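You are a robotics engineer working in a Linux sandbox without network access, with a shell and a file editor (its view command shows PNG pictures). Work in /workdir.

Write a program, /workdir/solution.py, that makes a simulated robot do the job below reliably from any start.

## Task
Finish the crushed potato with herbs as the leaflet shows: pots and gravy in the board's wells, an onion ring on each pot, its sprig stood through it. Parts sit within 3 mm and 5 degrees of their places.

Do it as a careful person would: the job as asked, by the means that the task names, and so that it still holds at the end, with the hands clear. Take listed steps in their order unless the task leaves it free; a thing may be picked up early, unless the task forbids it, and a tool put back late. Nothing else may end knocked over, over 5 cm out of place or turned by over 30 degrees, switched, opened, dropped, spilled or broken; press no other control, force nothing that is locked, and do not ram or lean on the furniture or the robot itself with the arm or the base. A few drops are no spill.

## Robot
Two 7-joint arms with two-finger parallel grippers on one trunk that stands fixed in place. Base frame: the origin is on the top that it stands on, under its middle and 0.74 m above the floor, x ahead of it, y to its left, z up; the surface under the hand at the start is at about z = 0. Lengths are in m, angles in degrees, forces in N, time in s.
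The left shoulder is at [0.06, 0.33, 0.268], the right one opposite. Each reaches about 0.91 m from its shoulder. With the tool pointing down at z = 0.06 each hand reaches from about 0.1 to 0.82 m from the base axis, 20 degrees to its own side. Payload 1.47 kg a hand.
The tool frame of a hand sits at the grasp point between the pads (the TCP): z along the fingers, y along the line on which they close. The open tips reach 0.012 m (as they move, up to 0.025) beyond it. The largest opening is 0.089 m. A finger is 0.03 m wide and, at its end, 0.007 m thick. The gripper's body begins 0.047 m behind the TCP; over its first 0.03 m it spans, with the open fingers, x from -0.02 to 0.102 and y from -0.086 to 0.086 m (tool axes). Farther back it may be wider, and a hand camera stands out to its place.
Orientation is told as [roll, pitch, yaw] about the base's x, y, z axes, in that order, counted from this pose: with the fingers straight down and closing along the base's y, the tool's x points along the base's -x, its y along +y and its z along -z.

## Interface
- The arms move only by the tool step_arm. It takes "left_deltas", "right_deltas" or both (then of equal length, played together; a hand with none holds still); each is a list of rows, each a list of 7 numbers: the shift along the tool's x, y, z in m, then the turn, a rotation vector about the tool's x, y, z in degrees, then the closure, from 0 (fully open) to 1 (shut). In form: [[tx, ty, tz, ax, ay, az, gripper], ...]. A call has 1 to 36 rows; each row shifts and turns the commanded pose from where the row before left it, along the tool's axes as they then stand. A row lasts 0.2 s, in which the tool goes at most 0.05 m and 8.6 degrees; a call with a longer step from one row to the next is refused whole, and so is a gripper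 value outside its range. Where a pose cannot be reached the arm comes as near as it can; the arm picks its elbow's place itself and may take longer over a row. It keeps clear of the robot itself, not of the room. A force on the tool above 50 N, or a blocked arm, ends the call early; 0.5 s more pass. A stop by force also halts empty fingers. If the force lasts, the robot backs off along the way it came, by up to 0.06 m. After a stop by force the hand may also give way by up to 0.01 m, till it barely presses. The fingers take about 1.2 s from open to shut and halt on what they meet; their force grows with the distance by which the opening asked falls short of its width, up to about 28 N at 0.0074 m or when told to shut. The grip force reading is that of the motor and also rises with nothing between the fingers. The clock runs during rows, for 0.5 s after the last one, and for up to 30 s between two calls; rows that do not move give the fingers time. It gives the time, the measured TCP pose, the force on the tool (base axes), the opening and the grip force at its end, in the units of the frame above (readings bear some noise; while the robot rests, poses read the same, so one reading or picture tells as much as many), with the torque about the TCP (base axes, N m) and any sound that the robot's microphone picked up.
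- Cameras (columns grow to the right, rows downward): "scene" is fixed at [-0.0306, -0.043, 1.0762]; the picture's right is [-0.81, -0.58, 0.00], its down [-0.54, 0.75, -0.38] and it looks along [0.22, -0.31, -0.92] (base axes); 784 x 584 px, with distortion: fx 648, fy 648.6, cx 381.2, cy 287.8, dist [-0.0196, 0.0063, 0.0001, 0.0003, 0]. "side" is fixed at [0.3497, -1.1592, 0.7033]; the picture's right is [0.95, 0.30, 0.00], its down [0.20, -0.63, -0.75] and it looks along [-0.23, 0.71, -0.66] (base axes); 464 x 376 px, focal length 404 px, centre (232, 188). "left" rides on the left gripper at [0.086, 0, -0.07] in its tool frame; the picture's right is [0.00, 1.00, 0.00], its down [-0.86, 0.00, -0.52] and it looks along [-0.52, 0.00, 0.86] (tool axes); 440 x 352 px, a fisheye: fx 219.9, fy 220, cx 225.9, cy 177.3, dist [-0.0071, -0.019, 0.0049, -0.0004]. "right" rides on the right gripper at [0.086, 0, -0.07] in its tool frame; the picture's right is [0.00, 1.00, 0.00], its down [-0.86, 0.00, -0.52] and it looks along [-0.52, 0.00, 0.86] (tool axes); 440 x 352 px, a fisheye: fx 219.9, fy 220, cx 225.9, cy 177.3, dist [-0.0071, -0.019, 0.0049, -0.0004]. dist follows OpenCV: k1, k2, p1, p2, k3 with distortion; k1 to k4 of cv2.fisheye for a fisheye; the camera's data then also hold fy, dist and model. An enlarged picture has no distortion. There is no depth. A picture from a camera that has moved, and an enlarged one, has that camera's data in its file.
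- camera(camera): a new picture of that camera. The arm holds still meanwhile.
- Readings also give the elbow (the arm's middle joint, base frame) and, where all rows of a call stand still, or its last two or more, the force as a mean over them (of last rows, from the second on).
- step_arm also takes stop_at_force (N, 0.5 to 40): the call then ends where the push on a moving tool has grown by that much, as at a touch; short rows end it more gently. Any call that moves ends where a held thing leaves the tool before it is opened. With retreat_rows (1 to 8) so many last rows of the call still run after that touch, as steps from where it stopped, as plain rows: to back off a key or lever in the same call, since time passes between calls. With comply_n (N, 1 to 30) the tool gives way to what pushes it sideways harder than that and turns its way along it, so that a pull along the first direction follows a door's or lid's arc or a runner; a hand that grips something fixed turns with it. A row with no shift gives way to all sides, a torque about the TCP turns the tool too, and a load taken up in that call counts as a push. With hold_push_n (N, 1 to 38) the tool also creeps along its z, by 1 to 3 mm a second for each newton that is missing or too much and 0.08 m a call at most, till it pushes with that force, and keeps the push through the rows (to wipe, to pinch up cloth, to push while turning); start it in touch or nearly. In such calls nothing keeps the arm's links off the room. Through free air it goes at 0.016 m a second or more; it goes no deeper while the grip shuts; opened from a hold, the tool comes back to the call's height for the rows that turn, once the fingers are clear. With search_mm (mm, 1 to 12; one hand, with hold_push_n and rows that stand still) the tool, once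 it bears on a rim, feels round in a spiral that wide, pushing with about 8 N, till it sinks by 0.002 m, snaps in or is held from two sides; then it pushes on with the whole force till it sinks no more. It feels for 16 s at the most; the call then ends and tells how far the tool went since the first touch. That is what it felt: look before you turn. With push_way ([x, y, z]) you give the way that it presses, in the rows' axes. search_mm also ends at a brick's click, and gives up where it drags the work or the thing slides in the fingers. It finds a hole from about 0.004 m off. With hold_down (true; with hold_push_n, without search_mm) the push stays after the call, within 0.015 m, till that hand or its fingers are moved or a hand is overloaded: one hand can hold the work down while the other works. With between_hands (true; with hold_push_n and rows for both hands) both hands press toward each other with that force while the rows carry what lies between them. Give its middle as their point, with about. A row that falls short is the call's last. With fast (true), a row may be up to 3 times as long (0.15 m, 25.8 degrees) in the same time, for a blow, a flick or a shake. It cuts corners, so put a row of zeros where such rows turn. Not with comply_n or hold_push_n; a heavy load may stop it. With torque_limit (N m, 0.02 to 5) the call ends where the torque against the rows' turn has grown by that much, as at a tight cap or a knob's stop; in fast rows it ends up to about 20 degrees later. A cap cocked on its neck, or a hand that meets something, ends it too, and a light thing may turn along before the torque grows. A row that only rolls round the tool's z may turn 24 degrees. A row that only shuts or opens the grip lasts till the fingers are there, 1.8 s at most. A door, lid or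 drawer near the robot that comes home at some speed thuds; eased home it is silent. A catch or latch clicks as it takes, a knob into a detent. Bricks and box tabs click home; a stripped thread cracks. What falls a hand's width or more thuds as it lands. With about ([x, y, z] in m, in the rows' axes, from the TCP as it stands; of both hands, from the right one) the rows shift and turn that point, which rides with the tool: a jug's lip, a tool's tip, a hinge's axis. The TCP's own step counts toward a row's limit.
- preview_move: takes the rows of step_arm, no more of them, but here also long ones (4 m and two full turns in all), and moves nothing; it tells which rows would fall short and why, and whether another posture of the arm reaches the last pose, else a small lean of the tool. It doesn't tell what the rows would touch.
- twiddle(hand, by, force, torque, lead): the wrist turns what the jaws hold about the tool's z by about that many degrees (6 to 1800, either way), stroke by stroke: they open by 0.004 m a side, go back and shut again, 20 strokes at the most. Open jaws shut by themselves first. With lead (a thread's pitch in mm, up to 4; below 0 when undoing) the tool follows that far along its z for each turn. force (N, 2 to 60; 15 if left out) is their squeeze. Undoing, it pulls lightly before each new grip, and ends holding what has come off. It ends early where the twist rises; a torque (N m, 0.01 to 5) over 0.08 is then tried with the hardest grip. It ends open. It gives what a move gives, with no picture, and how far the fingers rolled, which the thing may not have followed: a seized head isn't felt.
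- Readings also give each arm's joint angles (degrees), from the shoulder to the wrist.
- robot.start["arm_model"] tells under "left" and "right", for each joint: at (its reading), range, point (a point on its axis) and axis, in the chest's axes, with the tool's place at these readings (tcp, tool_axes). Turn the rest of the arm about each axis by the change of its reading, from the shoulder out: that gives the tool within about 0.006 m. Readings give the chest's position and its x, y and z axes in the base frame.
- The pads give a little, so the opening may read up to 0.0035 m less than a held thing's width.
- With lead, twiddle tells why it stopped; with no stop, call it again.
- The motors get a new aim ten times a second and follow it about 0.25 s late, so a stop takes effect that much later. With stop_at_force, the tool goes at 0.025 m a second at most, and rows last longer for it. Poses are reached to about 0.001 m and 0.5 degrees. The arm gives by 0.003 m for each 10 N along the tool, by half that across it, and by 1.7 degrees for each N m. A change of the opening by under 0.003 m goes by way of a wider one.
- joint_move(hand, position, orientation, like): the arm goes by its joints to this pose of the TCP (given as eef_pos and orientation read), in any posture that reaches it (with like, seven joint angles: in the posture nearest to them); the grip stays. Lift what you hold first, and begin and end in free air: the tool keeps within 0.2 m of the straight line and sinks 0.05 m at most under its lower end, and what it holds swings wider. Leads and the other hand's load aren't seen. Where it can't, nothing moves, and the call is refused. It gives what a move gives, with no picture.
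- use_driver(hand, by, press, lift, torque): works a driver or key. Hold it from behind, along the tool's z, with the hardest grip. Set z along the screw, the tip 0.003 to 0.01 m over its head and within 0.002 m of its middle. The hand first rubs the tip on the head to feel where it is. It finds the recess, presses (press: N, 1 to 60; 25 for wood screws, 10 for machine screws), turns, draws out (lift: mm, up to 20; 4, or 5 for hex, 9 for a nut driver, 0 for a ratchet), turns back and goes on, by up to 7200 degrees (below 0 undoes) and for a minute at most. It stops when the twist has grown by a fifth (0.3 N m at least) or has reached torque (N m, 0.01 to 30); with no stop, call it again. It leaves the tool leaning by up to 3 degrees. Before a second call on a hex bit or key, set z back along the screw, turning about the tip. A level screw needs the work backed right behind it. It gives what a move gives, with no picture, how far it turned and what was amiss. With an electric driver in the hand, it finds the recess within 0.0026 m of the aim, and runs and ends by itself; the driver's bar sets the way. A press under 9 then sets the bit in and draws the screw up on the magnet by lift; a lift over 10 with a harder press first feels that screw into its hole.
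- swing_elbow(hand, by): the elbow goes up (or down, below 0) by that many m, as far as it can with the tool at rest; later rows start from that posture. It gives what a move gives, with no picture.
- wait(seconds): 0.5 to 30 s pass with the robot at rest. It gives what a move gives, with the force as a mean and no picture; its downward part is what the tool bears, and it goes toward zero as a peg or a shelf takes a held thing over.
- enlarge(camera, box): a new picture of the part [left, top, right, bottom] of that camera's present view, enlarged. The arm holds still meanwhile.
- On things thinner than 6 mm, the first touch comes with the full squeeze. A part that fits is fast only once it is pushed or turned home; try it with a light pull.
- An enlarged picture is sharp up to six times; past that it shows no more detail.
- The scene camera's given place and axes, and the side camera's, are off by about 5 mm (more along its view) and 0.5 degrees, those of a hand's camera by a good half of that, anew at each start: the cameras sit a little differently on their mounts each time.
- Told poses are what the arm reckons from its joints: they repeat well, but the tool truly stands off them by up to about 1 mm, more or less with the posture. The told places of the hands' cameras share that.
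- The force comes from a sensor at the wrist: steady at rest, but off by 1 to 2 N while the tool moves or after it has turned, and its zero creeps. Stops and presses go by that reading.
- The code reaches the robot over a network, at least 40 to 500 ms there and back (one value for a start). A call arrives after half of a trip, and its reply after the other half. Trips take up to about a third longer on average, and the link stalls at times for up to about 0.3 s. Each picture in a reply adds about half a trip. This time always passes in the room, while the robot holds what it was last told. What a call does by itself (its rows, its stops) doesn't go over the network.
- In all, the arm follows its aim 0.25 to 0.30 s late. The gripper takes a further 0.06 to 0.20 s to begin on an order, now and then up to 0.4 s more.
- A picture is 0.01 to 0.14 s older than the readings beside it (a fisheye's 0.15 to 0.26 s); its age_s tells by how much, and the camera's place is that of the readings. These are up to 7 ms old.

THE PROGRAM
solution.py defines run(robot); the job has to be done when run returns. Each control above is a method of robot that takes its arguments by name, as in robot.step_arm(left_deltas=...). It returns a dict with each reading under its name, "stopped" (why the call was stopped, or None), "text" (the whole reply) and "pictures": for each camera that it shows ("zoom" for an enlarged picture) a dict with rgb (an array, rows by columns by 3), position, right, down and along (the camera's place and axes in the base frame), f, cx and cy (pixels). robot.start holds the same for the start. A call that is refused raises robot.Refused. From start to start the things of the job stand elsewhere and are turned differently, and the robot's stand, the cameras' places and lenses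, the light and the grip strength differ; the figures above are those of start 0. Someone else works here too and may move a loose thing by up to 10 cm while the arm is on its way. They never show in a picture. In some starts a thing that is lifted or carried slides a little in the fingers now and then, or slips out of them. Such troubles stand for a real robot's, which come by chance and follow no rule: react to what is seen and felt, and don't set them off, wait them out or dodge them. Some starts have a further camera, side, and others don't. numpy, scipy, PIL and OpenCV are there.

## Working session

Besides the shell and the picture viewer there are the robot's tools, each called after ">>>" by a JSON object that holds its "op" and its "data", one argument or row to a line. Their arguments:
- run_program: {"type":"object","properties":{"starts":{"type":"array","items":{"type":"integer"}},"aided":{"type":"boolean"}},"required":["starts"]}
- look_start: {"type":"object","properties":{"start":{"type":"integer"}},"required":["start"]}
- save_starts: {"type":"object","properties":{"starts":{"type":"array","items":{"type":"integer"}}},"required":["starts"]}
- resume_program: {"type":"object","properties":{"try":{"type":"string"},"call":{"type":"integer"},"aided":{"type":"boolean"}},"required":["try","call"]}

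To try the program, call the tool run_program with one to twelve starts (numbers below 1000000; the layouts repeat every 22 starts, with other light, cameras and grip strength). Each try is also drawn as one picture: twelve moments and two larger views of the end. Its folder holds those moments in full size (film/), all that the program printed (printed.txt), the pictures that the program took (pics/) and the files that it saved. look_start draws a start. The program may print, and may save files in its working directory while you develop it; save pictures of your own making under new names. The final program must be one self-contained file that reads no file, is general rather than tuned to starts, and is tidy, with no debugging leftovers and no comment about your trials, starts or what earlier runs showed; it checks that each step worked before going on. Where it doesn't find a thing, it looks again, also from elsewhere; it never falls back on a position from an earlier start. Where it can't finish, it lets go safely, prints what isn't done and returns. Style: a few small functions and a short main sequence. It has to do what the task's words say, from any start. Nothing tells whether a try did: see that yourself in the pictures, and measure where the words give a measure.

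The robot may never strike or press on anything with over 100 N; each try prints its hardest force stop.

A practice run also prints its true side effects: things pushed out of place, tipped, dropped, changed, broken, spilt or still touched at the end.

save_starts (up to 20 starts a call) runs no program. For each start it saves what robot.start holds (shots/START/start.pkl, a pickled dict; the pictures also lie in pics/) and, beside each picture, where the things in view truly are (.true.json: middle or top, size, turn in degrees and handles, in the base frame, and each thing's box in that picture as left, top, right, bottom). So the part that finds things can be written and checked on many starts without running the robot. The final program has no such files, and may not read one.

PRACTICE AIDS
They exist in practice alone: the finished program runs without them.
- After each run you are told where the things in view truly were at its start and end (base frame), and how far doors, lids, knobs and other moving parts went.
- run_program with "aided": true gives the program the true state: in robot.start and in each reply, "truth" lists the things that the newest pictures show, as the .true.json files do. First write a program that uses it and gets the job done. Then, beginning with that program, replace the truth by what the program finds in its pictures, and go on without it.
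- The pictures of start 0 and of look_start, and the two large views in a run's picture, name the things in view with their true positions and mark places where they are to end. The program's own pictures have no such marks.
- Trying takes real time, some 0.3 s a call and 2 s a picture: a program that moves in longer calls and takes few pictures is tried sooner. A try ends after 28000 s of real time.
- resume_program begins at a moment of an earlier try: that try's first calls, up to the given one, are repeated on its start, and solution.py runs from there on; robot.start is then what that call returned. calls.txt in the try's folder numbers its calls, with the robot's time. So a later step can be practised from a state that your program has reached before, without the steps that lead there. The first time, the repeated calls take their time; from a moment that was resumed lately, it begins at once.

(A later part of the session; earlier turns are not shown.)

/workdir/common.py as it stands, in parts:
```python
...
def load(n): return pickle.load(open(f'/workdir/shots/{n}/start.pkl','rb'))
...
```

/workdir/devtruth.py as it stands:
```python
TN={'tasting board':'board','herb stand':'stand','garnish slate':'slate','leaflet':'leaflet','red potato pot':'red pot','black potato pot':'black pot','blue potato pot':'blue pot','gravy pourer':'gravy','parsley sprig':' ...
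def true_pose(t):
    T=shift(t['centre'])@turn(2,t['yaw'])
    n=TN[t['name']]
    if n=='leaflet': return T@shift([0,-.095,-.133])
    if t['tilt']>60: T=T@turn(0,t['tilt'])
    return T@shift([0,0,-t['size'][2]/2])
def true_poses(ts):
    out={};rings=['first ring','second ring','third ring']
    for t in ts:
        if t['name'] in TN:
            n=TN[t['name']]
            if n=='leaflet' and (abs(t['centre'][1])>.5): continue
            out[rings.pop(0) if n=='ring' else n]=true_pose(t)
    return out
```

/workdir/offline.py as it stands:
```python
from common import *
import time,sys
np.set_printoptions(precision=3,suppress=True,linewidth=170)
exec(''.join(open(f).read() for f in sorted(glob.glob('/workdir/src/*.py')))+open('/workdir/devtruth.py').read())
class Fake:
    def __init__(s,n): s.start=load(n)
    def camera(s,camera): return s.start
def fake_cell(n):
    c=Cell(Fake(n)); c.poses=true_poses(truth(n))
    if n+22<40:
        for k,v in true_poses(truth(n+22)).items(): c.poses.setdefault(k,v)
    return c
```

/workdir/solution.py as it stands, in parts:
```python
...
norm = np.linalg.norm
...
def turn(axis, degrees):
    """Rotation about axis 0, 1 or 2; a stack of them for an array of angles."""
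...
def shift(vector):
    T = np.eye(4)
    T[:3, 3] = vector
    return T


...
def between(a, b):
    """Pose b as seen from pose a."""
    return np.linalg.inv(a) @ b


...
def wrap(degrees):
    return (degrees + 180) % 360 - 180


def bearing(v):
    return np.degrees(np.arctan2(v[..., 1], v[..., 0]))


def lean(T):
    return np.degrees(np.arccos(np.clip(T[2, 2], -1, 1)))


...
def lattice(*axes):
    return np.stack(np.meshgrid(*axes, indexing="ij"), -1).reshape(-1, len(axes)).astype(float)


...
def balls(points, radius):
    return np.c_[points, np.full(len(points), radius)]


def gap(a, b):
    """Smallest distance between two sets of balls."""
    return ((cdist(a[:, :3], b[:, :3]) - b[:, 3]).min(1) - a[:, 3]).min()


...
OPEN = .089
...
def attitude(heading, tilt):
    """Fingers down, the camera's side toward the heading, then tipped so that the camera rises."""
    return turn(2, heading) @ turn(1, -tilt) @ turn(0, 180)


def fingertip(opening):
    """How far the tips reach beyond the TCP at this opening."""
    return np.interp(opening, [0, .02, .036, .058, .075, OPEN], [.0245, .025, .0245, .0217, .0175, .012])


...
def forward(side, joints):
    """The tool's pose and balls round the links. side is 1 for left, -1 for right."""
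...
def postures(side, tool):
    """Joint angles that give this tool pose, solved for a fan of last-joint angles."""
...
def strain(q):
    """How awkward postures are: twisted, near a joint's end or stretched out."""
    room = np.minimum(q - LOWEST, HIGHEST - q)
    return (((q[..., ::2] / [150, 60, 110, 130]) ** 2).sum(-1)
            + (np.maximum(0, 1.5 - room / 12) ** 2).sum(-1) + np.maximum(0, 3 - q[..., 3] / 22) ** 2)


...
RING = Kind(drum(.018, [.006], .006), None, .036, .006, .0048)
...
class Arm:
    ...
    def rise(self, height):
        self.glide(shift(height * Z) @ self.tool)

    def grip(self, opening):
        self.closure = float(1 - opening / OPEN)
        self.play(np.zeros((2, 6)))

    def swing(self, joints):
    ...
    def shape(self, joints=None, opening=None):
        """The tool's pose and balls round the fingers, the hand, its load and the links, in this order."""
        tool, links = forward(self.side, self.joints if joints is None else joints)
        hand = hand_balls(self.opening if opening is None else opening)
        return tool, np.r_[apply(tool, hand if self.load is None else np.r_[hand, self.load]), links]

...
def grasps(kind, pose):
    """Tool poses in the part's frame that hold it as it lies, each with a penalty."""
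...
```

```bash
cd /workdir && grep -h REFUSED runs/011_*/printed.txt runs/009_start5/printed.txt | sed "s/.*'hand': //; s/array//g; s/  */ /g" | uniq; cat > t.py <<'EOF'
from offline import *
s=load(0)
for j in s['arm_model']['right']['joints'] if 'joints' in s['arm_model']['right'] else [s['arm_model']['right']]: print(j)
R=pickle.load(open('runs/010_start0/moves.pkl','rb'))
Q=np.array([r[3] for r in R if not r[4]]);print(Q.min(0),Q.max(0))
print(Q[Q[:,3]>150].round())
EOF
python t.py
```

```text
'right', 'position': ([ 0.155, -0.351, 0.1 ]), 'orientation': ([ -0., -30., 166.]), 'like': ([-14.158, -40.436, 0.928, 172.775, 0.814, 77.66 , 0. ])}
'right', 'position': ([ 0.155, -0.351, 0.1 ]), 'orientation': ([ 0., -30., -164.]), 'like': ([ 31.891, -48.517, -33.537, 172.77 , -24.99 , 84.22 , 9. ])}
'right', 'position': ([ 0.155, -0.352, 0.1 ]), 'orientation': ([ 0., -30., 136.]), 'like': ([-55.646, -47.766, 30.174, 173.178, 23.768, 83.552, -6. ])}
'right', 'position': ([0.325, 0.049, 0.147]), 'orientation': ([ 18.596, 27.914, -93.421]), 'like': ([ 62.416, -5.892, -13.749, 152.624, -38.399, 0.007, 4.8 ])}
'right', 'position': ([ 0.259, -0.001, 0.175]), 'orientation': ([ -4.709, 59.946, -116.792]), 'like': ([-25.76 , -8.821, 63.794, 176.739, -36.678, -58.482, 15. ])}
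'right', 'position': ([ 0.427, -0.231, 0.107]), 'orientation': ([ -4.109, 11.756, -134.154]), 'like': ([ 8.359, -9.43 , 3.61 , 151.595, 20.245, 31.915, -51. ])}
'right', 'position': ([0.314, 0.213, 0.175]), 'orientation': ([ -0.264, 60.374, -109.68 ]), 'like': ([ 49.822, 21.431, 11.283, 137.929, -10.943, -38.979, 0. ])}
'left', 'position': ([0.446, 0.14 , 0.154]), 'orientation': ([-29.298, 34.348, 92.132]), 'like': ([-12.382, -2.492, 14.596, 156.306, -71.22 , -29.175, 1.65 ])}
'left', 'position': ([ 0.232, -0.372, 0.13 ]), 'orientation': ([-0., 10., 70.]), 'like': ([ 71.669, 52.266, 5.414, 57.704, 1.679, 61.985, -36. ])}
'left', 'position': ([ 0.215, -0.283, 0.128]), 'orientation': ([ 0., 0., 100.]), 'like': ([67.82 , 37.489, 10.837, 81.427, -7.461, 61.784, -0. ])}
'right', 'position': ([ 0.457, -0.495, 0.148]), 'orientation': ([-36.325, 30.367, 72.715]), 'like': ([-13.853, 6.656, 20.96 , 149.108, 84.725, -40.223, 9.65 ])}
'right', 'position': ([ 0.458, -0.544, 0.204]), 'orientation': ([-33.852, 28.578, 109.384]), 'like': ([-34.305, -16.772, 12.895, 151.722, 78.299, 6.822, -34.3 ])}
{'at': [-79.71, -15.4, -7.98, 120.4, -2.2, 74.84, 93.14], 'range': [[-175.0, 175.0], [-116.0, 118.0], [-175.0, 175.0], [-3.0, 181.0], [-175.0, 175.0], [-95.0, 178.0], [-175.0, 175.0]], 'point': [[0.06, -0.33, 0.0], [0.06, -0.33, 0.0], [0.0461, -0.2535, 0.2825], [0.0479, -0.3041, 0.2963], [0.0643, -0.6546, 0.2816], [0.0643, -0.6546, 0.2816], [0.0685, -0.7305, 0.1847]], 'axis': [[0.0, 0.0, 1.0], [0.9839, 0.1786, 0.0], [-0.0474, 0.2612, 0.9641], [0.9983, 0.0453, 0.0368], [0.0533, -0.9638, -0.2612], [0.9985, 0.0553, -0.0003], [-0.0003, -0.0003, -1.0]], 'slides': [False, False, False, False, False, False, False], 'tcp': [0.0685, -0.7305, 0.0349], 'tool_axes': [[-1.0, -0.0006, 0.0003], [-0.0006, 1.0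, -0.0003], [-0.0003, -0.0003, -1.0]]}
[-119.7  -97.8  -88.8   32.3 -104.1  -76.5 -136. ] [ 94.8  73.6  70.4 177.  160.7 135.  136.4]
[[ -13.  -50.   17.  161.   -7.   71.  102.]
 [   3.  -35.    8.  167.  -12.   32.   42.]
 [ -91.  -23.   18.  166.  -82.   26.  -56.]
 [ -40.  -45.   -4.  165.  -10.   41.   15.]
 [ -72.  -38.  -29.  158.    3.   55.  -89.]
 [ -81.  -23.  -16.  152.   60.   25.   90.]
 [ -27.  -17.  -10.  153.  -26.   84.  -21.]
 [ -39.  -36.    3.  169.  -50.   63.  126.]
 [   2.  -28.    7.  167.  -26.   32.   78.]
 [ -48.  -26.  -13.  162.  -36.   47.  -68.]
 [  -5.  -22.   -6.  152.   -3.   50.  -24.]
 [ -40.  -67.   41.  169.   38.   76.  134.]
 [ -11.  -43.   -5.  172.   21.   42.  -74.]
 [ -54.   -9.  -16.  152.   32.   30.  -88.]
 [ -79.  -40.  -28.  153.    2.   60.  -83.]
 [  -9.  -65.   -3.  160.   -3.   85.   -9.]
 [ -22.  -48.   -3.  161.   -5.   87.   -6.]
 [  10.  -50.   -8.  165.   -7.   64.  -63.]
 [ -31.  -70.    1.  171.  -19.   73.   74.]
 [ -81.  -33.  -16.  170.    6.   25.  -38.]
 [ -28.  -28.   -6.  162.    8.   28.  -26.]
 [-100.  -19.  -15.  162.   34.   86.   28.]
 [ -52.  -39.   -7.  157.   -5.   62.   18.]
 [ -28.  -13.  -12.  153.  -22.   55.  -36.]
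 [ -67.  -42.   13.  175.   12.   47.  106.]
 [ -71.  -24.   -9.  159.   -5.   45.   28.]
 [ -26.  -44.   12.  163.    9.   60.  122.]
 [ -58.  -54.  -16.  164.  -29.   83.  -45.]
 [  28.  -56.   -4.  158.  -23.   85.  -69.]
 [   2.  -20.  -55.  152.  -25.   42. -135.]
 [  35.  -16.   -2.  159.  -40.   71.  -33.]
 [  18.  -34.   -4.  165.  -28.   53.  -69.]
 [ -37.  -17.  -25.  152.   40.   64. -131.]
 [ -35.  -37.   29.  157.   20.   59.  135.]
 [ -64.  -11.  -13.  156.   52.   58.   42.]
 [ -82.  -37.  -17.  160.  -12.   56.  -24.]
 [ -69.  -44.  -10.  159.   -8.   65.    6.]
 [  17.  -54.  -41.  177.  -60.   65.  -58.]
 [ -42.  -41.  -19.  160.  -14.   60.  -84.]
 [ -12.  -42.  -63.  163.  -10.   79. -135.]
 [  -1.  -49.  -11.  164.   -9.   65.  -63.]
 [ -74.  -39.   16.  176.   44.   37.   94.]
 [ -11.  -35.    8.  151.    5.   64.   78.]
 [ -39.  -54.    3.  159.   23.   75.   87.]
 [ -78.  -47.   -8.  166.    9.   75.   43.]
 [ -20.  -34.   -4.  154.  -16.   76.  -36.]
 [ -49.  -46.  -39.  165.  -32.   58. -135.]
 [  14.  -54.   -3.  158.  -13.   92.  -34.]
 [  18.  -98.  -30.  166.  -52.  119.  -70.]
 [ -27.  -40.   -4.  162.    1.   78.   10.]
 [ -38.  -35.  -11.  170.   74.   11.  -93.]
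 [   3.  -74.  -39.  157.  130.  -76.   41.]
 [  25.  -72.  -89.  170.  122.  -14.  -30.]
 [ -38.  -23.    4.  160.  144.   20.   29.]
 [  20.  -66.  -61.  164.  124.  -75.  -35.]
 [ -30.  -18.  -18.  164.   85.  -35.  -51.]
 [ -41.   -5.   -4.  158.  161.  -44.  -24.]
 [   6.  -72.  -59.  174.  136.  -32.  -19.]
 [  75.  -37.  -32.  163.  130.  -49.  -90.]
 [  -4.  -65.  -32.  168.  147.  -56.   11.]
 [ -17.  -49.  -44.  164.  143.  -61.   24.]
 [  44.  -92.  -77.  153.  -63.  109. -122.]
 [  19.  -33.  -11.  164.   -8.   48.  -99.]
 [  37.  -70.  -23.  176.  -67.   84.  -73.]
 [ -30.  -58.  -22.  169.  -58.   93.  -54.]
 [-101.  -39.   -0.  174.   19.   57.   43.]
 [ -11.  -41.  -14.  158.   11.   54.  -69.]
 [ -39.  -40.   24.  170.   21.   49.  135.]
 [ -17.   -5.   14.  156.  -38.   81.  -21.]
 [ -65.  -36.  -20.  168.   11.   49. -106.]
 [ -14.  -25.  -15.  155.  -27.   33. -135.]
 [  58.  -96.  -47.  151.  -53.  114. -116.]
 [ -27.  -20.   -4.  162.   -2.   38.  -25.]
 [ -50.  -39.   -9.  156.   32.   90.   51.]
 [-104.  -64.   11.  166.   10.   78.  135.]
 [   7.  -96.  -31.  172.  -45.   88.   41.]
 [ -75.   -6.   -8.  152.   75.   62.   39.]
 [-102.  -47.   -8.  156.   14.   63.  105.]
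 [ -44.  -32.    0.  165.   -0.   48.   42.]
 [ -49.  -34.  -55.  164.    6.   69. -134.]
 [ -43.  -12.   -8.  152.   -3.   40.   -0.]
 [  -6.  -20.  -20.  151.   -9.   48. -135.]
 [ -93.  -17.  -14.  152.   21.   82.   27.]
 [ -78.  -54.  -33.  167.   -8.   70. -110.]
 [ -67.  -26.   -1.  152.  -45.   75.  126.]
 [  -9.  -18.   -4.  158.   -2.   40.  -41.]
 [  -1.  -14.    8.  154.    3.   39.  111.]
 [  53.  -96.  -33.  169.  -35.  106.  -77.]
 [  30.  -38.  -42.  157.  -13.   71. -135.]
 [  -3.  -31.   -1.  171.  -64.   51.  -54.]
 [ -11.  -70.   24.  170.    4.   85.  107.]
 [ -48.  -30.    4.  155.    2.   55.   84.]
 [ -11.  -45.  -40.  158.  -31.   63. -135.]
 [ -13.  -45.   -4.  155.  -14.   87.  -33.]
 [ -45.  -40.  -11.  157.   -8.   63.  -30.]
 [ -30.  -16.   -9.  154.   18.   82.   21.]
 [  20.  -26.   -2.  174.  -95.   31.  -48.]
 [ -66.  -13.   -6.  151.   -2.   42.  100.]
 [ -25.   -2.  -27.  157.  -28.   83.  -12.]
 [  16.  -37.   -4.  163.  -24.   63.  -57.]
 [ -71.  -39.  -24.  169.    7.   47.  -92.]
 [ -17.  -36.   11.  152.    7.   63.  134.]
 [  -4.  -55.  -13.  163.  -32.   66. -104.]
 [ -88.  -59.   38.  161.   33.   75.  136.]
 [ -50.  -55.  -14.  166.  -28.   81.  -48.]
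 [  24.  -18.  -89.  152.   41.   63.   38.]
 [ -54.  -24.  -12.  156.   -7.   47.  -36.]
 [ -76.  -39.  -13.  151.   -9.   68.    4.]
 [  70.    9.   11.  157.   19.  -32.   -8.]
 [  57.  -19.   22.  153.  -67.   24.  102.]
 [  90.  -26.   -9.  164.    8.   -3.  -13.]]
```

View /workdir/runs/011_start10/film.png

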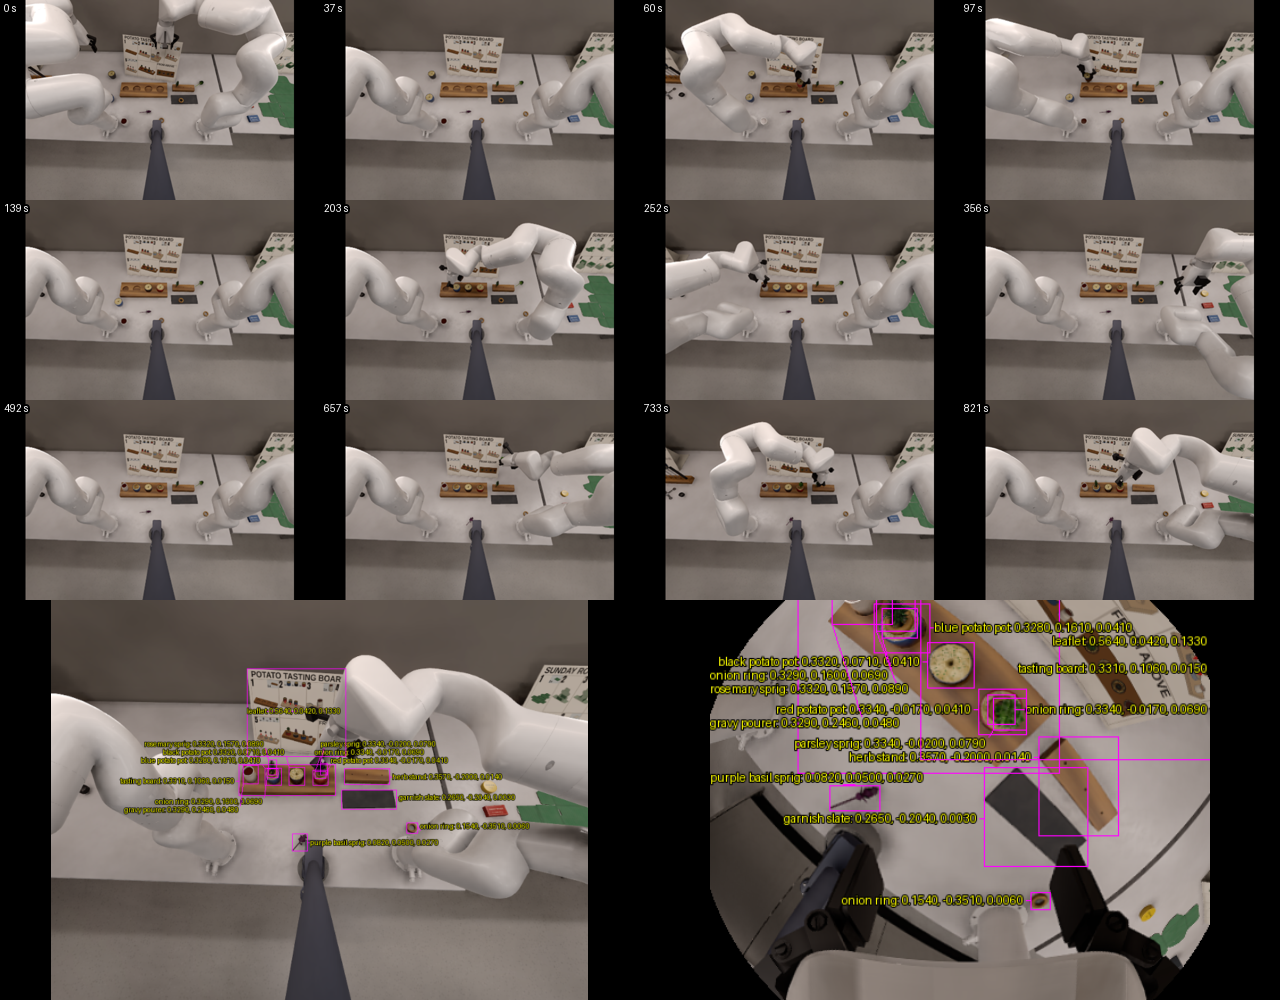

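```bash
cd /workdir && cat > t.py <<'EOF'
from offline import *
old=None
for l in pickle.load(open('runs/011_start10/log.pkl','rb')):
    c=[t['centre'] for t in l['truth'] if t['name']=='leaflet' and abs(t['centre'][1])<.5]
    if c and c!=old: print(prev if old else '',l['t'],l['tag'],l['names'],c,[t[:3,3] for t in l['tools']]);old=c
    prev=(l['t'],l['tag'],l['names'],[t[:3,3] for t in l['tools']])
EOF
python t.py; grep -B4 " 320.9 " runs/011_start9/calls.txt;  grep -B3 " 616.8 " runs/011_start13/calls.txt
cat > exp2.py <<'EOF'
def run(robot):
    np.set_printoptions(precision=3,suppress=True,linewidth=200)
    arm=Arm(robot,'right');arm.closure=1.
    q=np.array([ 49.822, 21.431, 11.283, 137.929, -10.943, -38.979, 0. ]);q0=arm.joints.copy()
    print(q0,arm.tool[:3,3],arm.tool[2,:3])
    for p in np.linspace(q0,q,7): t=forward(-1,p)[0];print('  ',t[:3,3],t[2,:3])
    s=between(arm.tool,forward(-1,q)[0]);row=[*s[:3,3],*Rotation.from_matrix(s[:3,:3]).as_rotvec(degrees=True),1.]
    print(robot.preview_move(right_deltas=[list(map(float,row))])['text'][:300])
    for f in (1,.9,.75,.5,.25):
        r=arm.swing(q0+(q-q0)*f);print(f,r)
        if not r: break
    print(arm.swing(q),arm.joints)
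    print('back',arm.swing(q0))
    arm.grip(OPEN)
    print('back empty',arm.swing(q0));print(arm.swing(q))
EOF
cat src/*.py exp2.py > solution.py
```

```text
 29.6 survey [] [[0.564, 0.042, 0.133]] [array([0.059, 0.757, 0.336]), array([ 0.25 , -0.039,  0.29 ])]
222 315.6 s step_arm
223 315.6 s enlarge
224 317.3 s step_arm
225 318.7 s step_arm
226 320.9 s joint_move
383 611.8 s enlarge
384 613.4 s step_arm
385 614.9 s step_arm
386 616.8 s joint_move
```

>>> {"op": "resume_program", "data": {
  "try": "011_start9",
  "call": 225
}}

```text
start 9: the program ran to its end; ended at 332 s after 8 calls; force stops 0; side effects: none; picture: runs/012_start9/film.png
truly, at the start (base frame, m): tasting board middle [0.31, 0.105, 0.015], turned -94.0 degrees; red potato pot middle [0.156, 0.409, 0.023], turned -151.0 degrees; onion ring middle [0.075, -0.167, 0.006], turned -153.0 degrees; parsley sprig middle [0.12, 0.1, 0.017], turned 159.0 degrees; black potato pot middle [0.254, 0.393, 0.023], turned -26.0 degrees; onion ring middle [0.173, -0.029, 0.006], turned -36.0 degrees; purple basil sprig middle [0.307, -0.172, 0.016], turned 16.0 degrees; blue potato pot middle [0.352, 0.425, 0.023], turned -128.0 degrees; onion ring middle [0.451, -0.028, 0.006], turned 164.0 degrees; rosemary sprig middle [0.382, -0.188, 0.058], turned -93.0 degrees; gravy pourer middle [0.229, 0.544, 0.03], turned -48.0 degrees; leaflet middle [0.603, 0.04, 0.133], turned -85.0 degrees; herb stand middle [0.378, -0.245, 0.014], turned -93.0 degrees; post sleeve middle [0.402, 0.898, 0.101], turned -90.0 degrees; garnish slate middle [0.252, -0.197, 0.003], turned -90.0 degrees; steel cross middle [0.274, 1.025, 0.009], turned -82.0 degrees
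truly, at the end (base frame, m): tasting board middle [0.331, 0.107, 0.015], turned -101.0 degrees; red potato pot middle [0.356, 0.231, 0.041], turned 121.0 degrees; onion ring middle [0.36, 0.233, 0.069], turned 152.0 degrees; parsley sprig middle [0.116, 0.11, 0.027], turned -144.0 degrees; black potato pot middle [0.336, 0.142, 0.041], turned -71.0 degrees; onion ring middle [0.337, 0.142, 0.069], turned -9.0 degrees; purple basil sprig middle [0.307, -0.172, 0.016], turned 16.0 degrees; blue potato pot middle [0.32, 0.053, 0.041], turned 155.0 degrees; onion ring middle [0.32, 0.053, 0.069], turned 156.0 degrees; rosemary sprig middle [0.382, -0.188, 0.058], turned -93.0 degrees; gravy pourer middle [0.304, -0.03, 0.048], turned -100.0 degrees; leaflet middle [0.603, 0.04, 0.133], turned -85.0 degrees; post sleeve middle [0.402, 0.898, 0.101], turned -90.0 degrees; garnish slate middle [0.252, -0.197, 0.003], turned -90.0 degrees
[65.  29.5  9.7 99.  11.  81.2 -2.8] [0.133 0.122 0.103] [-0.48  -0.255 -0.839]
   [0.133 0.122 0.103] [-0.481 -0.255 -0.839]
   [0.183 0.155 0.07 ] [-0.249 -0.184 -0.951]
   [0.231 0.184 0.057] [ 0.007 -0.122 -0.992]
   [0.271 0.206 0.064] [ 0.265 -0.072 -0.961]
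   [0.3   0.22  0.088] [ 0.506 -0.035 -0.862]
   [0.314 0.223 0.127] [ 0.712 -0.012 -0.702]
   [0.314 0.213 0.175] [ 0.869 -0.002 -0.494]
every row is in reach
1 None
None [ 47.4  21.6  14.3 138.   -9.3 -38.7  -1.8]
back None
back empty None
None
```

>>> {"op": "resume_program", "data": {
  "try": "011_start9",
  "call": 226
}}

```text
start 9: the program ran to its end; ended at 331 s after 11 calls; force stops 0; side effects: none; picture: runs/013_start9/film.png
truly, at the start (base frame, m): tasting board middle [0.31, 0.105, 0.015], turned -94.0 degrees; red potato pot middle [0.156, 0.409, 0.023], turned -151.0 degrees; onion ring middle [0.075, -0.167, 0.006], turned -153.0 degrees; parsley sprig middle [0.12, 0.1, 0.017], turned 159.0 degrees; black potato pot middle [0.254, 0.393, 0.023], turned -26.0 degrees; onion ring middle [0.173, -0.029, 0.006], turned -36.0 degrees; purple basil sprig middle [0.307, -0.172, 0.016], turned 16.0 degrees; blue potato pot middle [0.352, 0.425, 0.023], turned -128.0 degrees; onion ring middle [0.451, -0.028, 0.006], turned 164.0 degrees; rosemary sprig middle [0.382, -0.188, 0.058], turned -93.0 degrees; gravy pourer middle [0.229, 0.544, 0.03], turned -48.0 degrees; leaflet middle [0.603, 0.04, 0.133], turned -85.0 degrees; herb stand middle [0.378, -0.245, 0.014], turned -93.0 degrees; post sleeve middle [0.402, 0.898, 0.101], turned -90.0 degrees; garnish slate middle [0.252, -0.197, 0.003], turned -90.0 degrees; steel cross middle [0.274, 1.025, 0.009], turned -82.0 degrees
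truly, at the end (base frame, m): tasting board middle [0.31, 0.105, 0.015], turned -94.0 degrees; red potato pot middle [0.32, 0.229, 0.041], turned 130.0 degrees; onion ring middle [0.32, 0.228, 0.069], turned 161.0 degrees; parsley sprig middle [0.317, 0.227, 0.079], turned 136.0 degrees; black potato pot middle [0.312, 0.14, 0.041], turned -64.0 degrees; onion ring middle [0.313, 0.141, 0.069], turned -2.0 degrees; blue potato pot middle [0.306, 0.05, 0.041], turned 161.0 degrees; onion ring middle [0.306, 0.05, 0.069], turned 162.0 degrees; rosemary sprig middle [0.382, -0.188, 0.058], turned -93.0 degrees; gravy pourer middle [0.3, -0.034, 0.048], turned -94.0 degrees; leaflet middle [0.603, 0.04, 0.133], turned -85.0 degrees; post sleeve middle [0.402, 0.898, 0.101], turned -90.0 degrees; garnish slate middle [0.252, -0.197, 0.003], turned -90.0 degrees
[ 59.9 -15.9   7.1 145.2  10.9  35.7  -8.6] [0.215 0.063 0.188] [ 0.266 -0.074 -0.961]
   [0.215 0.063 0.188] [ 0.265 -0.074 -0.962]
   [0.249 0.096 0.182] [ 0.383 -0.02  -0.924]
   [0.276 0.127 0.178] [ 0.497  0.018 -0.867]
   [0.295 0.155 0.175] [ 0.605  0.038 -0.795]
   [0.308 0.18  0.174] [ 0.705  0.041 -0.708]
   [0.314 0.199 0.174] [ 0.794  0.028 -0.608]
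   [0.314 0.213 0.175] [ 0.869 -0.002 -0.494]
every row is in reach
1 it found no way there; nothing moved
0.9 it found no way there; nothing moved
0.75 it found no way there; nothing moved
0.5 None
None [ 49.1  21.5  12.1 137.9 -10.7 -38.8  -0.6]
back it found no way there; nothing moved
back empty None
None
```

```bash
cd /workdir && grep -B1 -A3 " 311.6 " runs/011_start10/calls.txt
cat > exp2.py <<'EOF'
import re,pickle
def run(robot):
    np.set_printoptions(precision=3,suppress=True,linewidth=200)
    arm=Arm(robot,'right');arm.rise(.1);arm.grip(.052)
    pose=shift([.154,-.351,0]);out=[]
    col=balls(lattice([.06],[-.33],np.arange(0,.2,.01)),.052)
    for h in range(-90,181,30):
      for pen,g in grasps(RING,pose):
        tool=pose@g
        if abs(wrap(bearing(tool[:,0])-h))>1 or tool[0,2]>.01: continue
        q=postures(-1,tool)
        if not len(q): continue
        q=q[strain(q).argmin()];sh=arm.shape(q)[1]
        if gap(sh[:-12],col)<.002: continue
        away=shift([.06,0,.09])@tool
        qa=postures(-1,away);qa=qa[norm(qa-q,axis=1).argmin()]
        if arm.swing(qa): print(h,round(180-lean(g)),'no away');continue
        res=[]
        for z in (0,.07):
            s=between(arm.tool,shift(z*Z)@tool);row=[*s[:3,3],*Rotation.from_matrix(s[:3,:3]).as_rotvec(degrees=True),arm.closure]
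            t=robot.preview_move(right_deltas=[list(map(float,row))])['text']
            res.append('ok' if 'every row' in t else re.search('1: (.*?) and',t).group(1)[8:].replace('would meet ',''))
        print(h,round(180-lean(g)),np.round([1e3*gap(sh[:18],col),1e3*gap(sh[18:-12],col),1e3*gap(sh[:-12],sh[-12:-9])]),res)
EOF
cat src/*.py exp2.py > solution.py
```

```text
201 307.5 s enlarge
202 311.6 s joint_move
203 311.8 s enlarge
204 314.2 s step_arm
205 316.6 s joint_move
```

>>> {"op": "run_program", "data": {
  "starts": [10],
  "aided": true
}}

```text
start 10: the program ran to its end; ended at 51 s after 49 calls; force stops 0; side effects: none; picture: runs/014_start10/film.png
truly, at the start (base frame, m): tasting board middle [0.331, 0.106, 0.015], turned 91.0 degrees; red potato pot middle [0.305, 0.478, 0.023], turned -125.0 degrees; onion ring middle [0.097, -0.032, 0.006], turned -140.0 degrees; parsley sprig middle [0.398, -0.332, 0.017], turned 34.0 degrees; black potato pot middle [0.459, 0.377, 0.023], turned 0.0 degrees; onion ring middle [0.154, -0.351, 0.006], turned -104.0 degrees; purple basil sprig middle [0.153, 0.084, 0.016], turned 8.0 degrees; blue potato pot middle [0.248, 0.353, 0.023], turned 118.0 degrees; onion ring middle [0.252, -0.177, 0.012], turned 94.0 degrees; rosemary sprig middle [0.358, -0.143, 0.058], turned -90.0 degrees; gravy pourer middle [0.072, 0.215, 0.03], turned 134.0 degrees; leaflet middle [0.542, 0.056, 0.133], turned -99.0 degrees; herb stand middle [0.357, -0.2, 0.014], turned -90.0 degrees; garnish slate middle [0.265, -0.204, 0.003], turned -87.0 degrees
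truly, at the end (base frame, m): tasting board middle [0.331, 0.106, 0.015], turned 91.0 degrees; red potato pot middle [0.305, 0.478, 0.023], turned -125.0 degrees; onion ring middle [0.097, -0.032, 0.006], turned -140.0 degrees; parsley sprig middle [0.398, -0.332, 0.017], turned 34.0 degrees; black potato pot middle [0.459, 0.377, 0.023], turned 0.0 degrees; onion ring middle [0.154, -0.351, 0.006], turned -104.0 degrees; purple basil sprig middle [0.153, 0.084, 0.016], turned 8.0 degrees; blue potato pot middle [0.248, 0.353, 0.023], turned 118.0 degrees; onion ring middle [0.252, -0.177, 0.012], turned 94.0 degrees; rosemary sprig middle [0.358, -0.143, 0.058], turned -90.0 degrees; gravy pourer middle [0.072, 0.215, 0.03], turned 134.0 degrees; garnish slate middle [0.265, -0.204, 0.003], turned -87.0 degrees; herb stand middle [0.357, -0.2, 0.014], turned -90.0 degrees; gravy stock box middle [0.227, -0.675, 0.009], turned -84.0 degrees; sea salt box middle [0.127, -0.685, 0.009], turned -84.0 degrees; herb rub tin middle [0.327, -0.68, 0.009], turned -90.0 degrees
-60 40 [ 8. 23. 72.] ["the robot's body; short by 0.05 m", "the robot's body; short by 0.02 m"]
-60 30 [ 7. 17. 51.] ["the robot's body; short by 0.058 m", "the robot's body; short by 0.022 m"]
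-60 20 [ 8. 13. 37.] ["the robot's body; short by 0.05 m", "the robot's body; short by 0.025 m"]
-30 40 [20. 43. 83.] ["the robot's body; short by 0.027 m", "the robot's body; short by 0.008 m"]
-30 30 [19. 37. 59.] ["the robot's body; short by 0.028 m", "the robot's body; short by 0.012 m"]
-30 20 [20. 19. 41.] ["the robot's body; short by 0.026 m", "the robot's body; short by 0.014 m"]
0 40 [23. 46. 84.] ["the robot's body; short by 0.022 m", "the robot's body; short by 0.007 m"]
0 30 [21. 40. 60.] ["the robot's body; short by 0.022 m", "the robot's body; short by 0.012 m"]
0 20 [23. 20. 42.] ["the robot's body; short by 0.015 m", "the robot's body; short by 0.018 m"]
30 40 [ 9. 26. 74.] ["the robot's body; short by 0.046 m", "the robot's body; short by 0.018 m"]
30 30 [ 8. 21. 53.] ["the robot's body; short by 0.048 m", "the robot's body; short by 0.021 m"]
30 20 [ 9. 15. 37.] ["the robot's body; short by 0.045 m", "the robot's body; short by 0.032 m"]
60 40 [ 7.  5. 59.] ["the robot's body; short by 0.053 m", "the robot's body; short by 0.024 m"]
120 40 [ 8. 12. 43.] ["the robot's body; short by 0.05 m", "the robot's body; short by 0.02 m"]
150 40 [20.  8. 41.] ["the robot's body; short by 0.027 m", "the robot's body; short by 0.009 m"]
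180 40 no away
```

```bash
cd /workdir && head -n 30 runs/014_start10/printed.txt
```

```text
-60 40 [ 8. 23. 72.] ["the robot's body; short by 0.05 m", "the robot's body; short by 0.02 m"]
-60 30 [ 7. 17. 51.] ["the robot's body; short by 0.058 m", "the robot's body; short by 0.022 m"]
-60 20 [ 8. 13. 37.] ["the robot's body; short by 0.05 m", "the robot's body; short by 0.025 m"]
-30 40 [20. 43. 83.] ["the robot's body; short by 0.027 m", "the robot's body; short by 0.008 m"]
-30 30 [19. 37. 59.] ["the robot's body; short by 0.028 m", "the robot's body; short by 0.012 m"]
-30 20 [20. 19. 41.] ["the robot's body; short by 0.026 m", "the robot's body; short by 0.014 m"]
0 40 [23. 46. 84.] ["the robot's body; short by 0.022 m", "the robot's body; short by 0.007 m"]
0 30 [21. 40. 60.] ["the robot's body; short by 0.022 m", "the robot's body; short by 0.012 m"]
0 20 [23. 20. 42.] ["the robot's body; short by 0.015 m", "the robot's body; short by 0.018 m"]
30 40 [ 9. 26. 74.] ["the robot's body; short by 0.046 m", "the robot's body; short by 0.018 m"]
30 30 [ 8. 21. 53.] ["the robot's body; short by 0.048 m", "the robot's body; short by 0.021 m"]
30 20 [ 9. 15. 37.] ["the robot's body; short by 0.045 m", "the robot's body; short by 0.032 m"]
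60 40 [ 7.  5. 59.] ["the robot's body; short by 0.053 m", "the robot's body; short by 0.024 m"]
120 40 [ 8. 12. 43.] ["the robot's body; short by 0.05 m", "the robot's body; short by 0.02 m"]
150 40 [20.  8. 41.] ["the robot's body; short by 0.027 m", "the robot's body; short by 0.009 m"]
180 40 no away
```

```bash
cd /workdir && cat > exp2.py <<'EOF'
import re,pickle
def run(robot):
    np.set_printoptions(precision=3,suppress=True,linewidth=200)
    arm=Arm(robot,'right');arm.rise(.1)
    B=shift([.06,-.33,0])@turn(2,-12.6)
    for op in (.044,.089,.01):
      arm.grip(op)
      for p,roll in ((5,0),(10,0),(15,0),(20,0),(30,0),(40,0),(20,90),(35,90),(50,90)):
        res=[]
        for z in (.0012,.012,.03,.07):
            # r: distance of the fingers' tip middle from the base axis
            T=lambda r,z: B@shift([r,0,z+.015*np.sin(np.radians(p))])@turn(1,p)@attitude(roll,0)@shift(-fingertip(op)*Z)
            if z==.0012:
                q=postures(-1,T(.17,.07));r=arm.swing(q[strain(q).argmin()])
                if r: print(p,r);break
            rows=[];t0=arm.tool
            for t1 in (T(.17,z),T(.07,z)):
                s=between(t0,t1);t0=t1;rows.append(list(map(float,[*s[:3,3],*Rotation.from_matrix(s[:3,:3]).as_rotvec(degrees=True),arm.closure])))
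            t=robot.preview_move(right_deltas=rows)['text']
            m=re.search('2: (.*?); short by (.*?) m',t)
            res.append((m.group(1)[-8:],round(70+1e3*float(m.group(2)))) if m else t[:60])
        print(op,p,roll,res)
EOF
cat src/*.py exp2.py > solution.py
```

```text
(no output)
```

>>> {"op": "run_program", "data": {
  "starts": [10],
  "aided": true
}}

```text
start 10: the program ran to its end; ended at 60 s after 140 calls; force stops 0; side effects: none; picture: runs/015_start10/film.png
truly, at the start (base frame, m): tasting board middle [0.331, 0.106, 0.015], turned 91.0 degrees; red potato pot middle [0.305, 0.478, 0.023], turned -125.0 degrees; onion ring middle [0.097, -0.032, 0.006], turned -140.0 degrees; parsley sprig middle [0.398, -0.332, 0.017], turned 34.0 degrees; black potato pot middle [0.459, 0.377, 0.023], turned 0.0 degrees; onion ring middle [0.154, -0.351, 0.006], turned -104.0 degrees; purple basil sprig middle [0.153, 0.084, 0.016], turned 8.0 degrees; blue potato pot middle [0.248, 0.353, 0.023], turned 118.0 degrees; onion ring middle [0.252, -0.177, 0.012], turned 94.0 degrees; rosemary sprig middle [0.358, -0.143, 0.058], turned -90.0 degrees; gravy pourer middle [0.072, 0.215, 0.03], turned 134.0 degrees; leaflet middle [0.542, 0.056, 0.133], turned -99.0 degrees; herb stand middle [0.357, -0.2, 0.014], turned -90.0 degrees; garnish slate middle [0.265, -0.204, 0.003], turned -87.0 degrees
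truly, at the end (base frame, m): tasting board middle [0.331, 0.106, 0.015], turned 91.0 degrees; red potato pot middle [0.305, 0.478, 0.023], turned -125.0 degrees; onion ring middle [0.097, -0.032, 0.006], turned -140.0 degrees; parsley sprig middle [0.398, -0.332, 0.017], turned 34.0 degrees; black potato pot middle [0.459, 0.377, 0.023], turned 0.0 degrees; onion ring middle [0.154, -0.351, 0.006], turned -104.0 degrees; purple basil sprig middle [0.153, 0.084, 0.016], turned 8.0 degrees; blue potato pot middle [0.248, 0.353, 0.023], turned 118.0 degrees; onion ring middle [0.252, -0.177, 0.012], turned 94.0 degrees; rosemary sprig middle [0.358, -0.143, 0.058], turned -90.0 degrees; gravy pourer middle [0.072, 0.215, 0.03], turned 134.0 degrees; garnish slate middle [0.265, -0.204, 0.003], turned -87.0 degrees; herb stand middle [0.357, -0.2, 0.014], turned -90.0 degrees; gravy stock box middle [0.227, -0.675, 0.009], turned -84.0 degrees; herb rub tin middle [0.327, -0.68, 0.009], turned -90.0 degrees; sea salt box middle [0.127, -0.685, 0.009], turned -84.0 degrees
0.044 5 0 [('houlder)', 156), ('houlder)', 157), ('houlder)', 140), ('houlder)', 116)]
0.044 10 0 [("t's body", 137), ('houlder)', 126), ('houlder)', 113), ("t's body", 105)]
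0.044 15 0 [('houlder)', 103), ("t's body", 101), ("t's body", 101), ("t's body", 101)]
0.044 20 0 [("t's body", 91), ("t's body", 92), ('houlder)', 101), ("t's body", 97)]
0.044 30 0 [("t's body", 86), ("t's body", 92), ("t's body", 95), ("t's body", 95)]
0.044 40 0 [("t's body", 82), ("t's body", 92), ("t's body", 94), ("t's body", 94)]
0.044 20 90 [("t's body", 123), ("t's body", 117), ("t's body", 116), ("t's body", 116)]
0.044 35 90 [("t's body", 109), ("t's body", 109), ("t's body", 109), ("t's body", 99)]
0.044 50 90 [("t's body", 102), ("t's body", 102), ("t's body", 103), ("t's body", 92)]
0.089 5 0 [("t's body", 164), ("t's body", 164), ('houlder)', 153), ('houlder)', 126)]
0.089 10 0 [("t's body", 148), ('houlder)', 137), ('houlder)', 122), ('houlder)', 105)]
0.089 15 0 [("t's body", 112), ('houlder)', 103), ("t's body", 103), ('houlder)', 112)]
0.089 20 0 [('houlder)', 112), ('houlder)', 113), ('houlder)', 112), ('houlder)', 91)]
0.089 30 0 [("t's body", 75), ("t's body", 79), ("t's body", 84), ("t's body", 84)]
0.089 40 0 ['every row is in reach', ("t's body", 80), ("t's body", 83), ("t's body", 83)]
0.089 20 90 [("t's body", 137), ("t's body", 137), ("t's body", 137), ("t's body", 128)]
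0.089 35 90 [("t's body", 128), ("t's body", 128), ("t's body", 128), ("t's body", 119)]
0.089 50 90 [("t's body", 117), ("t's body", 117), ("t's body", 117), ("t's body", 107)]
0.01 5 0 [("t's body", 170), ('houlder)', 157), ('houlder)', 140), ('houlder)', 115)]
0.01 10 0 [("t's body", 144), ('houlder)', 126), ('houlder)', 114), ("t's body", 105)]
0.01 15 0 [('houlder)', 103), ("t's body", 99), ("t's body", 99), ('houlder)', 101)]
0.01 20 0 [("t's body", 91), ('houlder)', 109), ('houlder)', 102), ("t's body", 99)]
0.01 30 0 [("t's body", 87), ("t's body", 93), ("t's body", 98), ("t's body", 98)]
0.01 40 0 [("t's body", 85), ("t's body", 95), ("t's body", 96), ("t's body", 96)]
0.01 20 90 [("t's body", 116), ("t's body", 109), ('houlder)', 105), ("t's body", 105)]
0.01 35 90 [("t's body", 92), ("t's body", 96), ("t's body", 96), ("t's body", 94)]
0.01 50 90 [("t's body", 91), ("t's body", 92), ("t's body", 92), ("t's body", 92)]
```

```bash
cd /workdir && head -n 6 runs/015_start10/printed.txt
```

```text
0.044 5 0 [('houlder)', 156), ('houlder)', 157), ('houlder)', 140), ('houlder)', 116)]
0.044 10 0 [("t's body", 137), ('houlder)', 126), ('houlder)', 113), ("t's body", 105)]
0.044 15 0 [('houlder)', 103), ("t's body", 101), ("t's body", 101), ("t's body", 101)]
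0.044 20 0 [("t's body", 91), ("t's body", 92), ('houlder)', 101), ("t's body", 97)]
0.044 30 0 [("t's body", 86), ("t's body", 92), ("t's body", 95), ("t's body", 95)]
0.044 40 0 [("t's body", 82), ("t's body", 92), ("t's body", 94), ("t's body", 94)]
```

```bash
cd /workdir && cat > t.py <<'EOF'
from offline import *
c=fake_cell(10);arm=c.arms[1]
B=shift([.06,-.33,0])@turn(2,-12.6)
col=balls(lattice([.06],[-.33],np.arange(.05,.2,.01)),0)
for op,p,roll,rs in [(.044,10,0,(137,126,113,105)),(.044,15,0,(103,101,101,101)),(.044,20,0,(91,92,97,97)),(.044,30,0,(86,92,95,95)),(.044,20,90,(123,117,116,116)),(.044,35,90,(109,109,109,99))]:
    for z,r in list(zip((.0012,.012,.03,.07),rs))[::3]:
        T=B@shift([r/1e3,0,z+.015*np.sin(np.radians(p))])@turn(1,p)@attitude(roll,0)@shift(-fingertip(op)*Z)
        q=postures(-1,T)
        if not len(q): print(p,roll,z,'none');continue
        q=q[strain(q).argmin()];s=arm.shape(q,op)[1]
        print(p,roll,z,[round(1e3*gap(s[a:b],col)) for a,b in((0,18),(18,20),(20,22),(22,25),(25,29),(29,33),(33,37),(-9,None))],round(1e3*gap(s[:-12],s[-12:-9])),q.round())
EOF
python t.py
```

```text
10 0 0.0012 [131, 132, 134, 127, 120, 100, 190, 127] 61 [ 92. -76. -87. 168. 106. -77. -90.]
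10 0 0.07 [94, 101, 104, 95, 89, 68, 159, 111] -4 [  78.  -59.  -61.  169.  135.  -67. -105.]
15 0 0.0012 [99, 103, 108, 102, 99, 78, 168, 110] 45 [ 91. -68. -87. 170. 113. -69. -93.]
15 0 0.07 [91, 101, 106, 100, 97, 76, 166, 122] 4 [ 36. -95. -59. 177. -48. 107.  48.]
20 0 0.0012 [89, 95, 102, 100, 99, 77, 167, 115] 46 [  62.   74.  -89.  168. -114.  -74.   93.]
20 0 0.07 [88, 101, 107, 106, 105, 83, 173, 126] 13 [ 19. -65. -40. 177. -29.  85.  27.]
30 0 0.0012 [85, 97, 107, 113, 116, 95, 183, 100] 63 [-13. -21.   0. 177.   0.  55.   0.]
30 0 0.07 [87, 106, 116, 122, 125, 104, 192, 147] 33 [-13. -37.   0. 171.   0.  76.   0.]
20 90 0.0012 [101, 92, 86, 99, 119, 140, 155, 102] 68 [ 28. -38. -57. 177. -39.  57. -63.]
20 90 0.07 [89, 85, 79, 92, 112, 133, 149, 133] 28 [ -0. -49. -15. 175. -10.  73. -81.]
35 90 0.0012 [89, 93, 93, 115, 140, 156, 163, 140] 90 [-13.  -9.  -0. 168.   0.  56. -90.]
35 90 0.07 [76, 83, 83, 105, 129, 146, 155, 165] 40 [ -6. -28.  -8. 167.  -3.  76. -87.]
```

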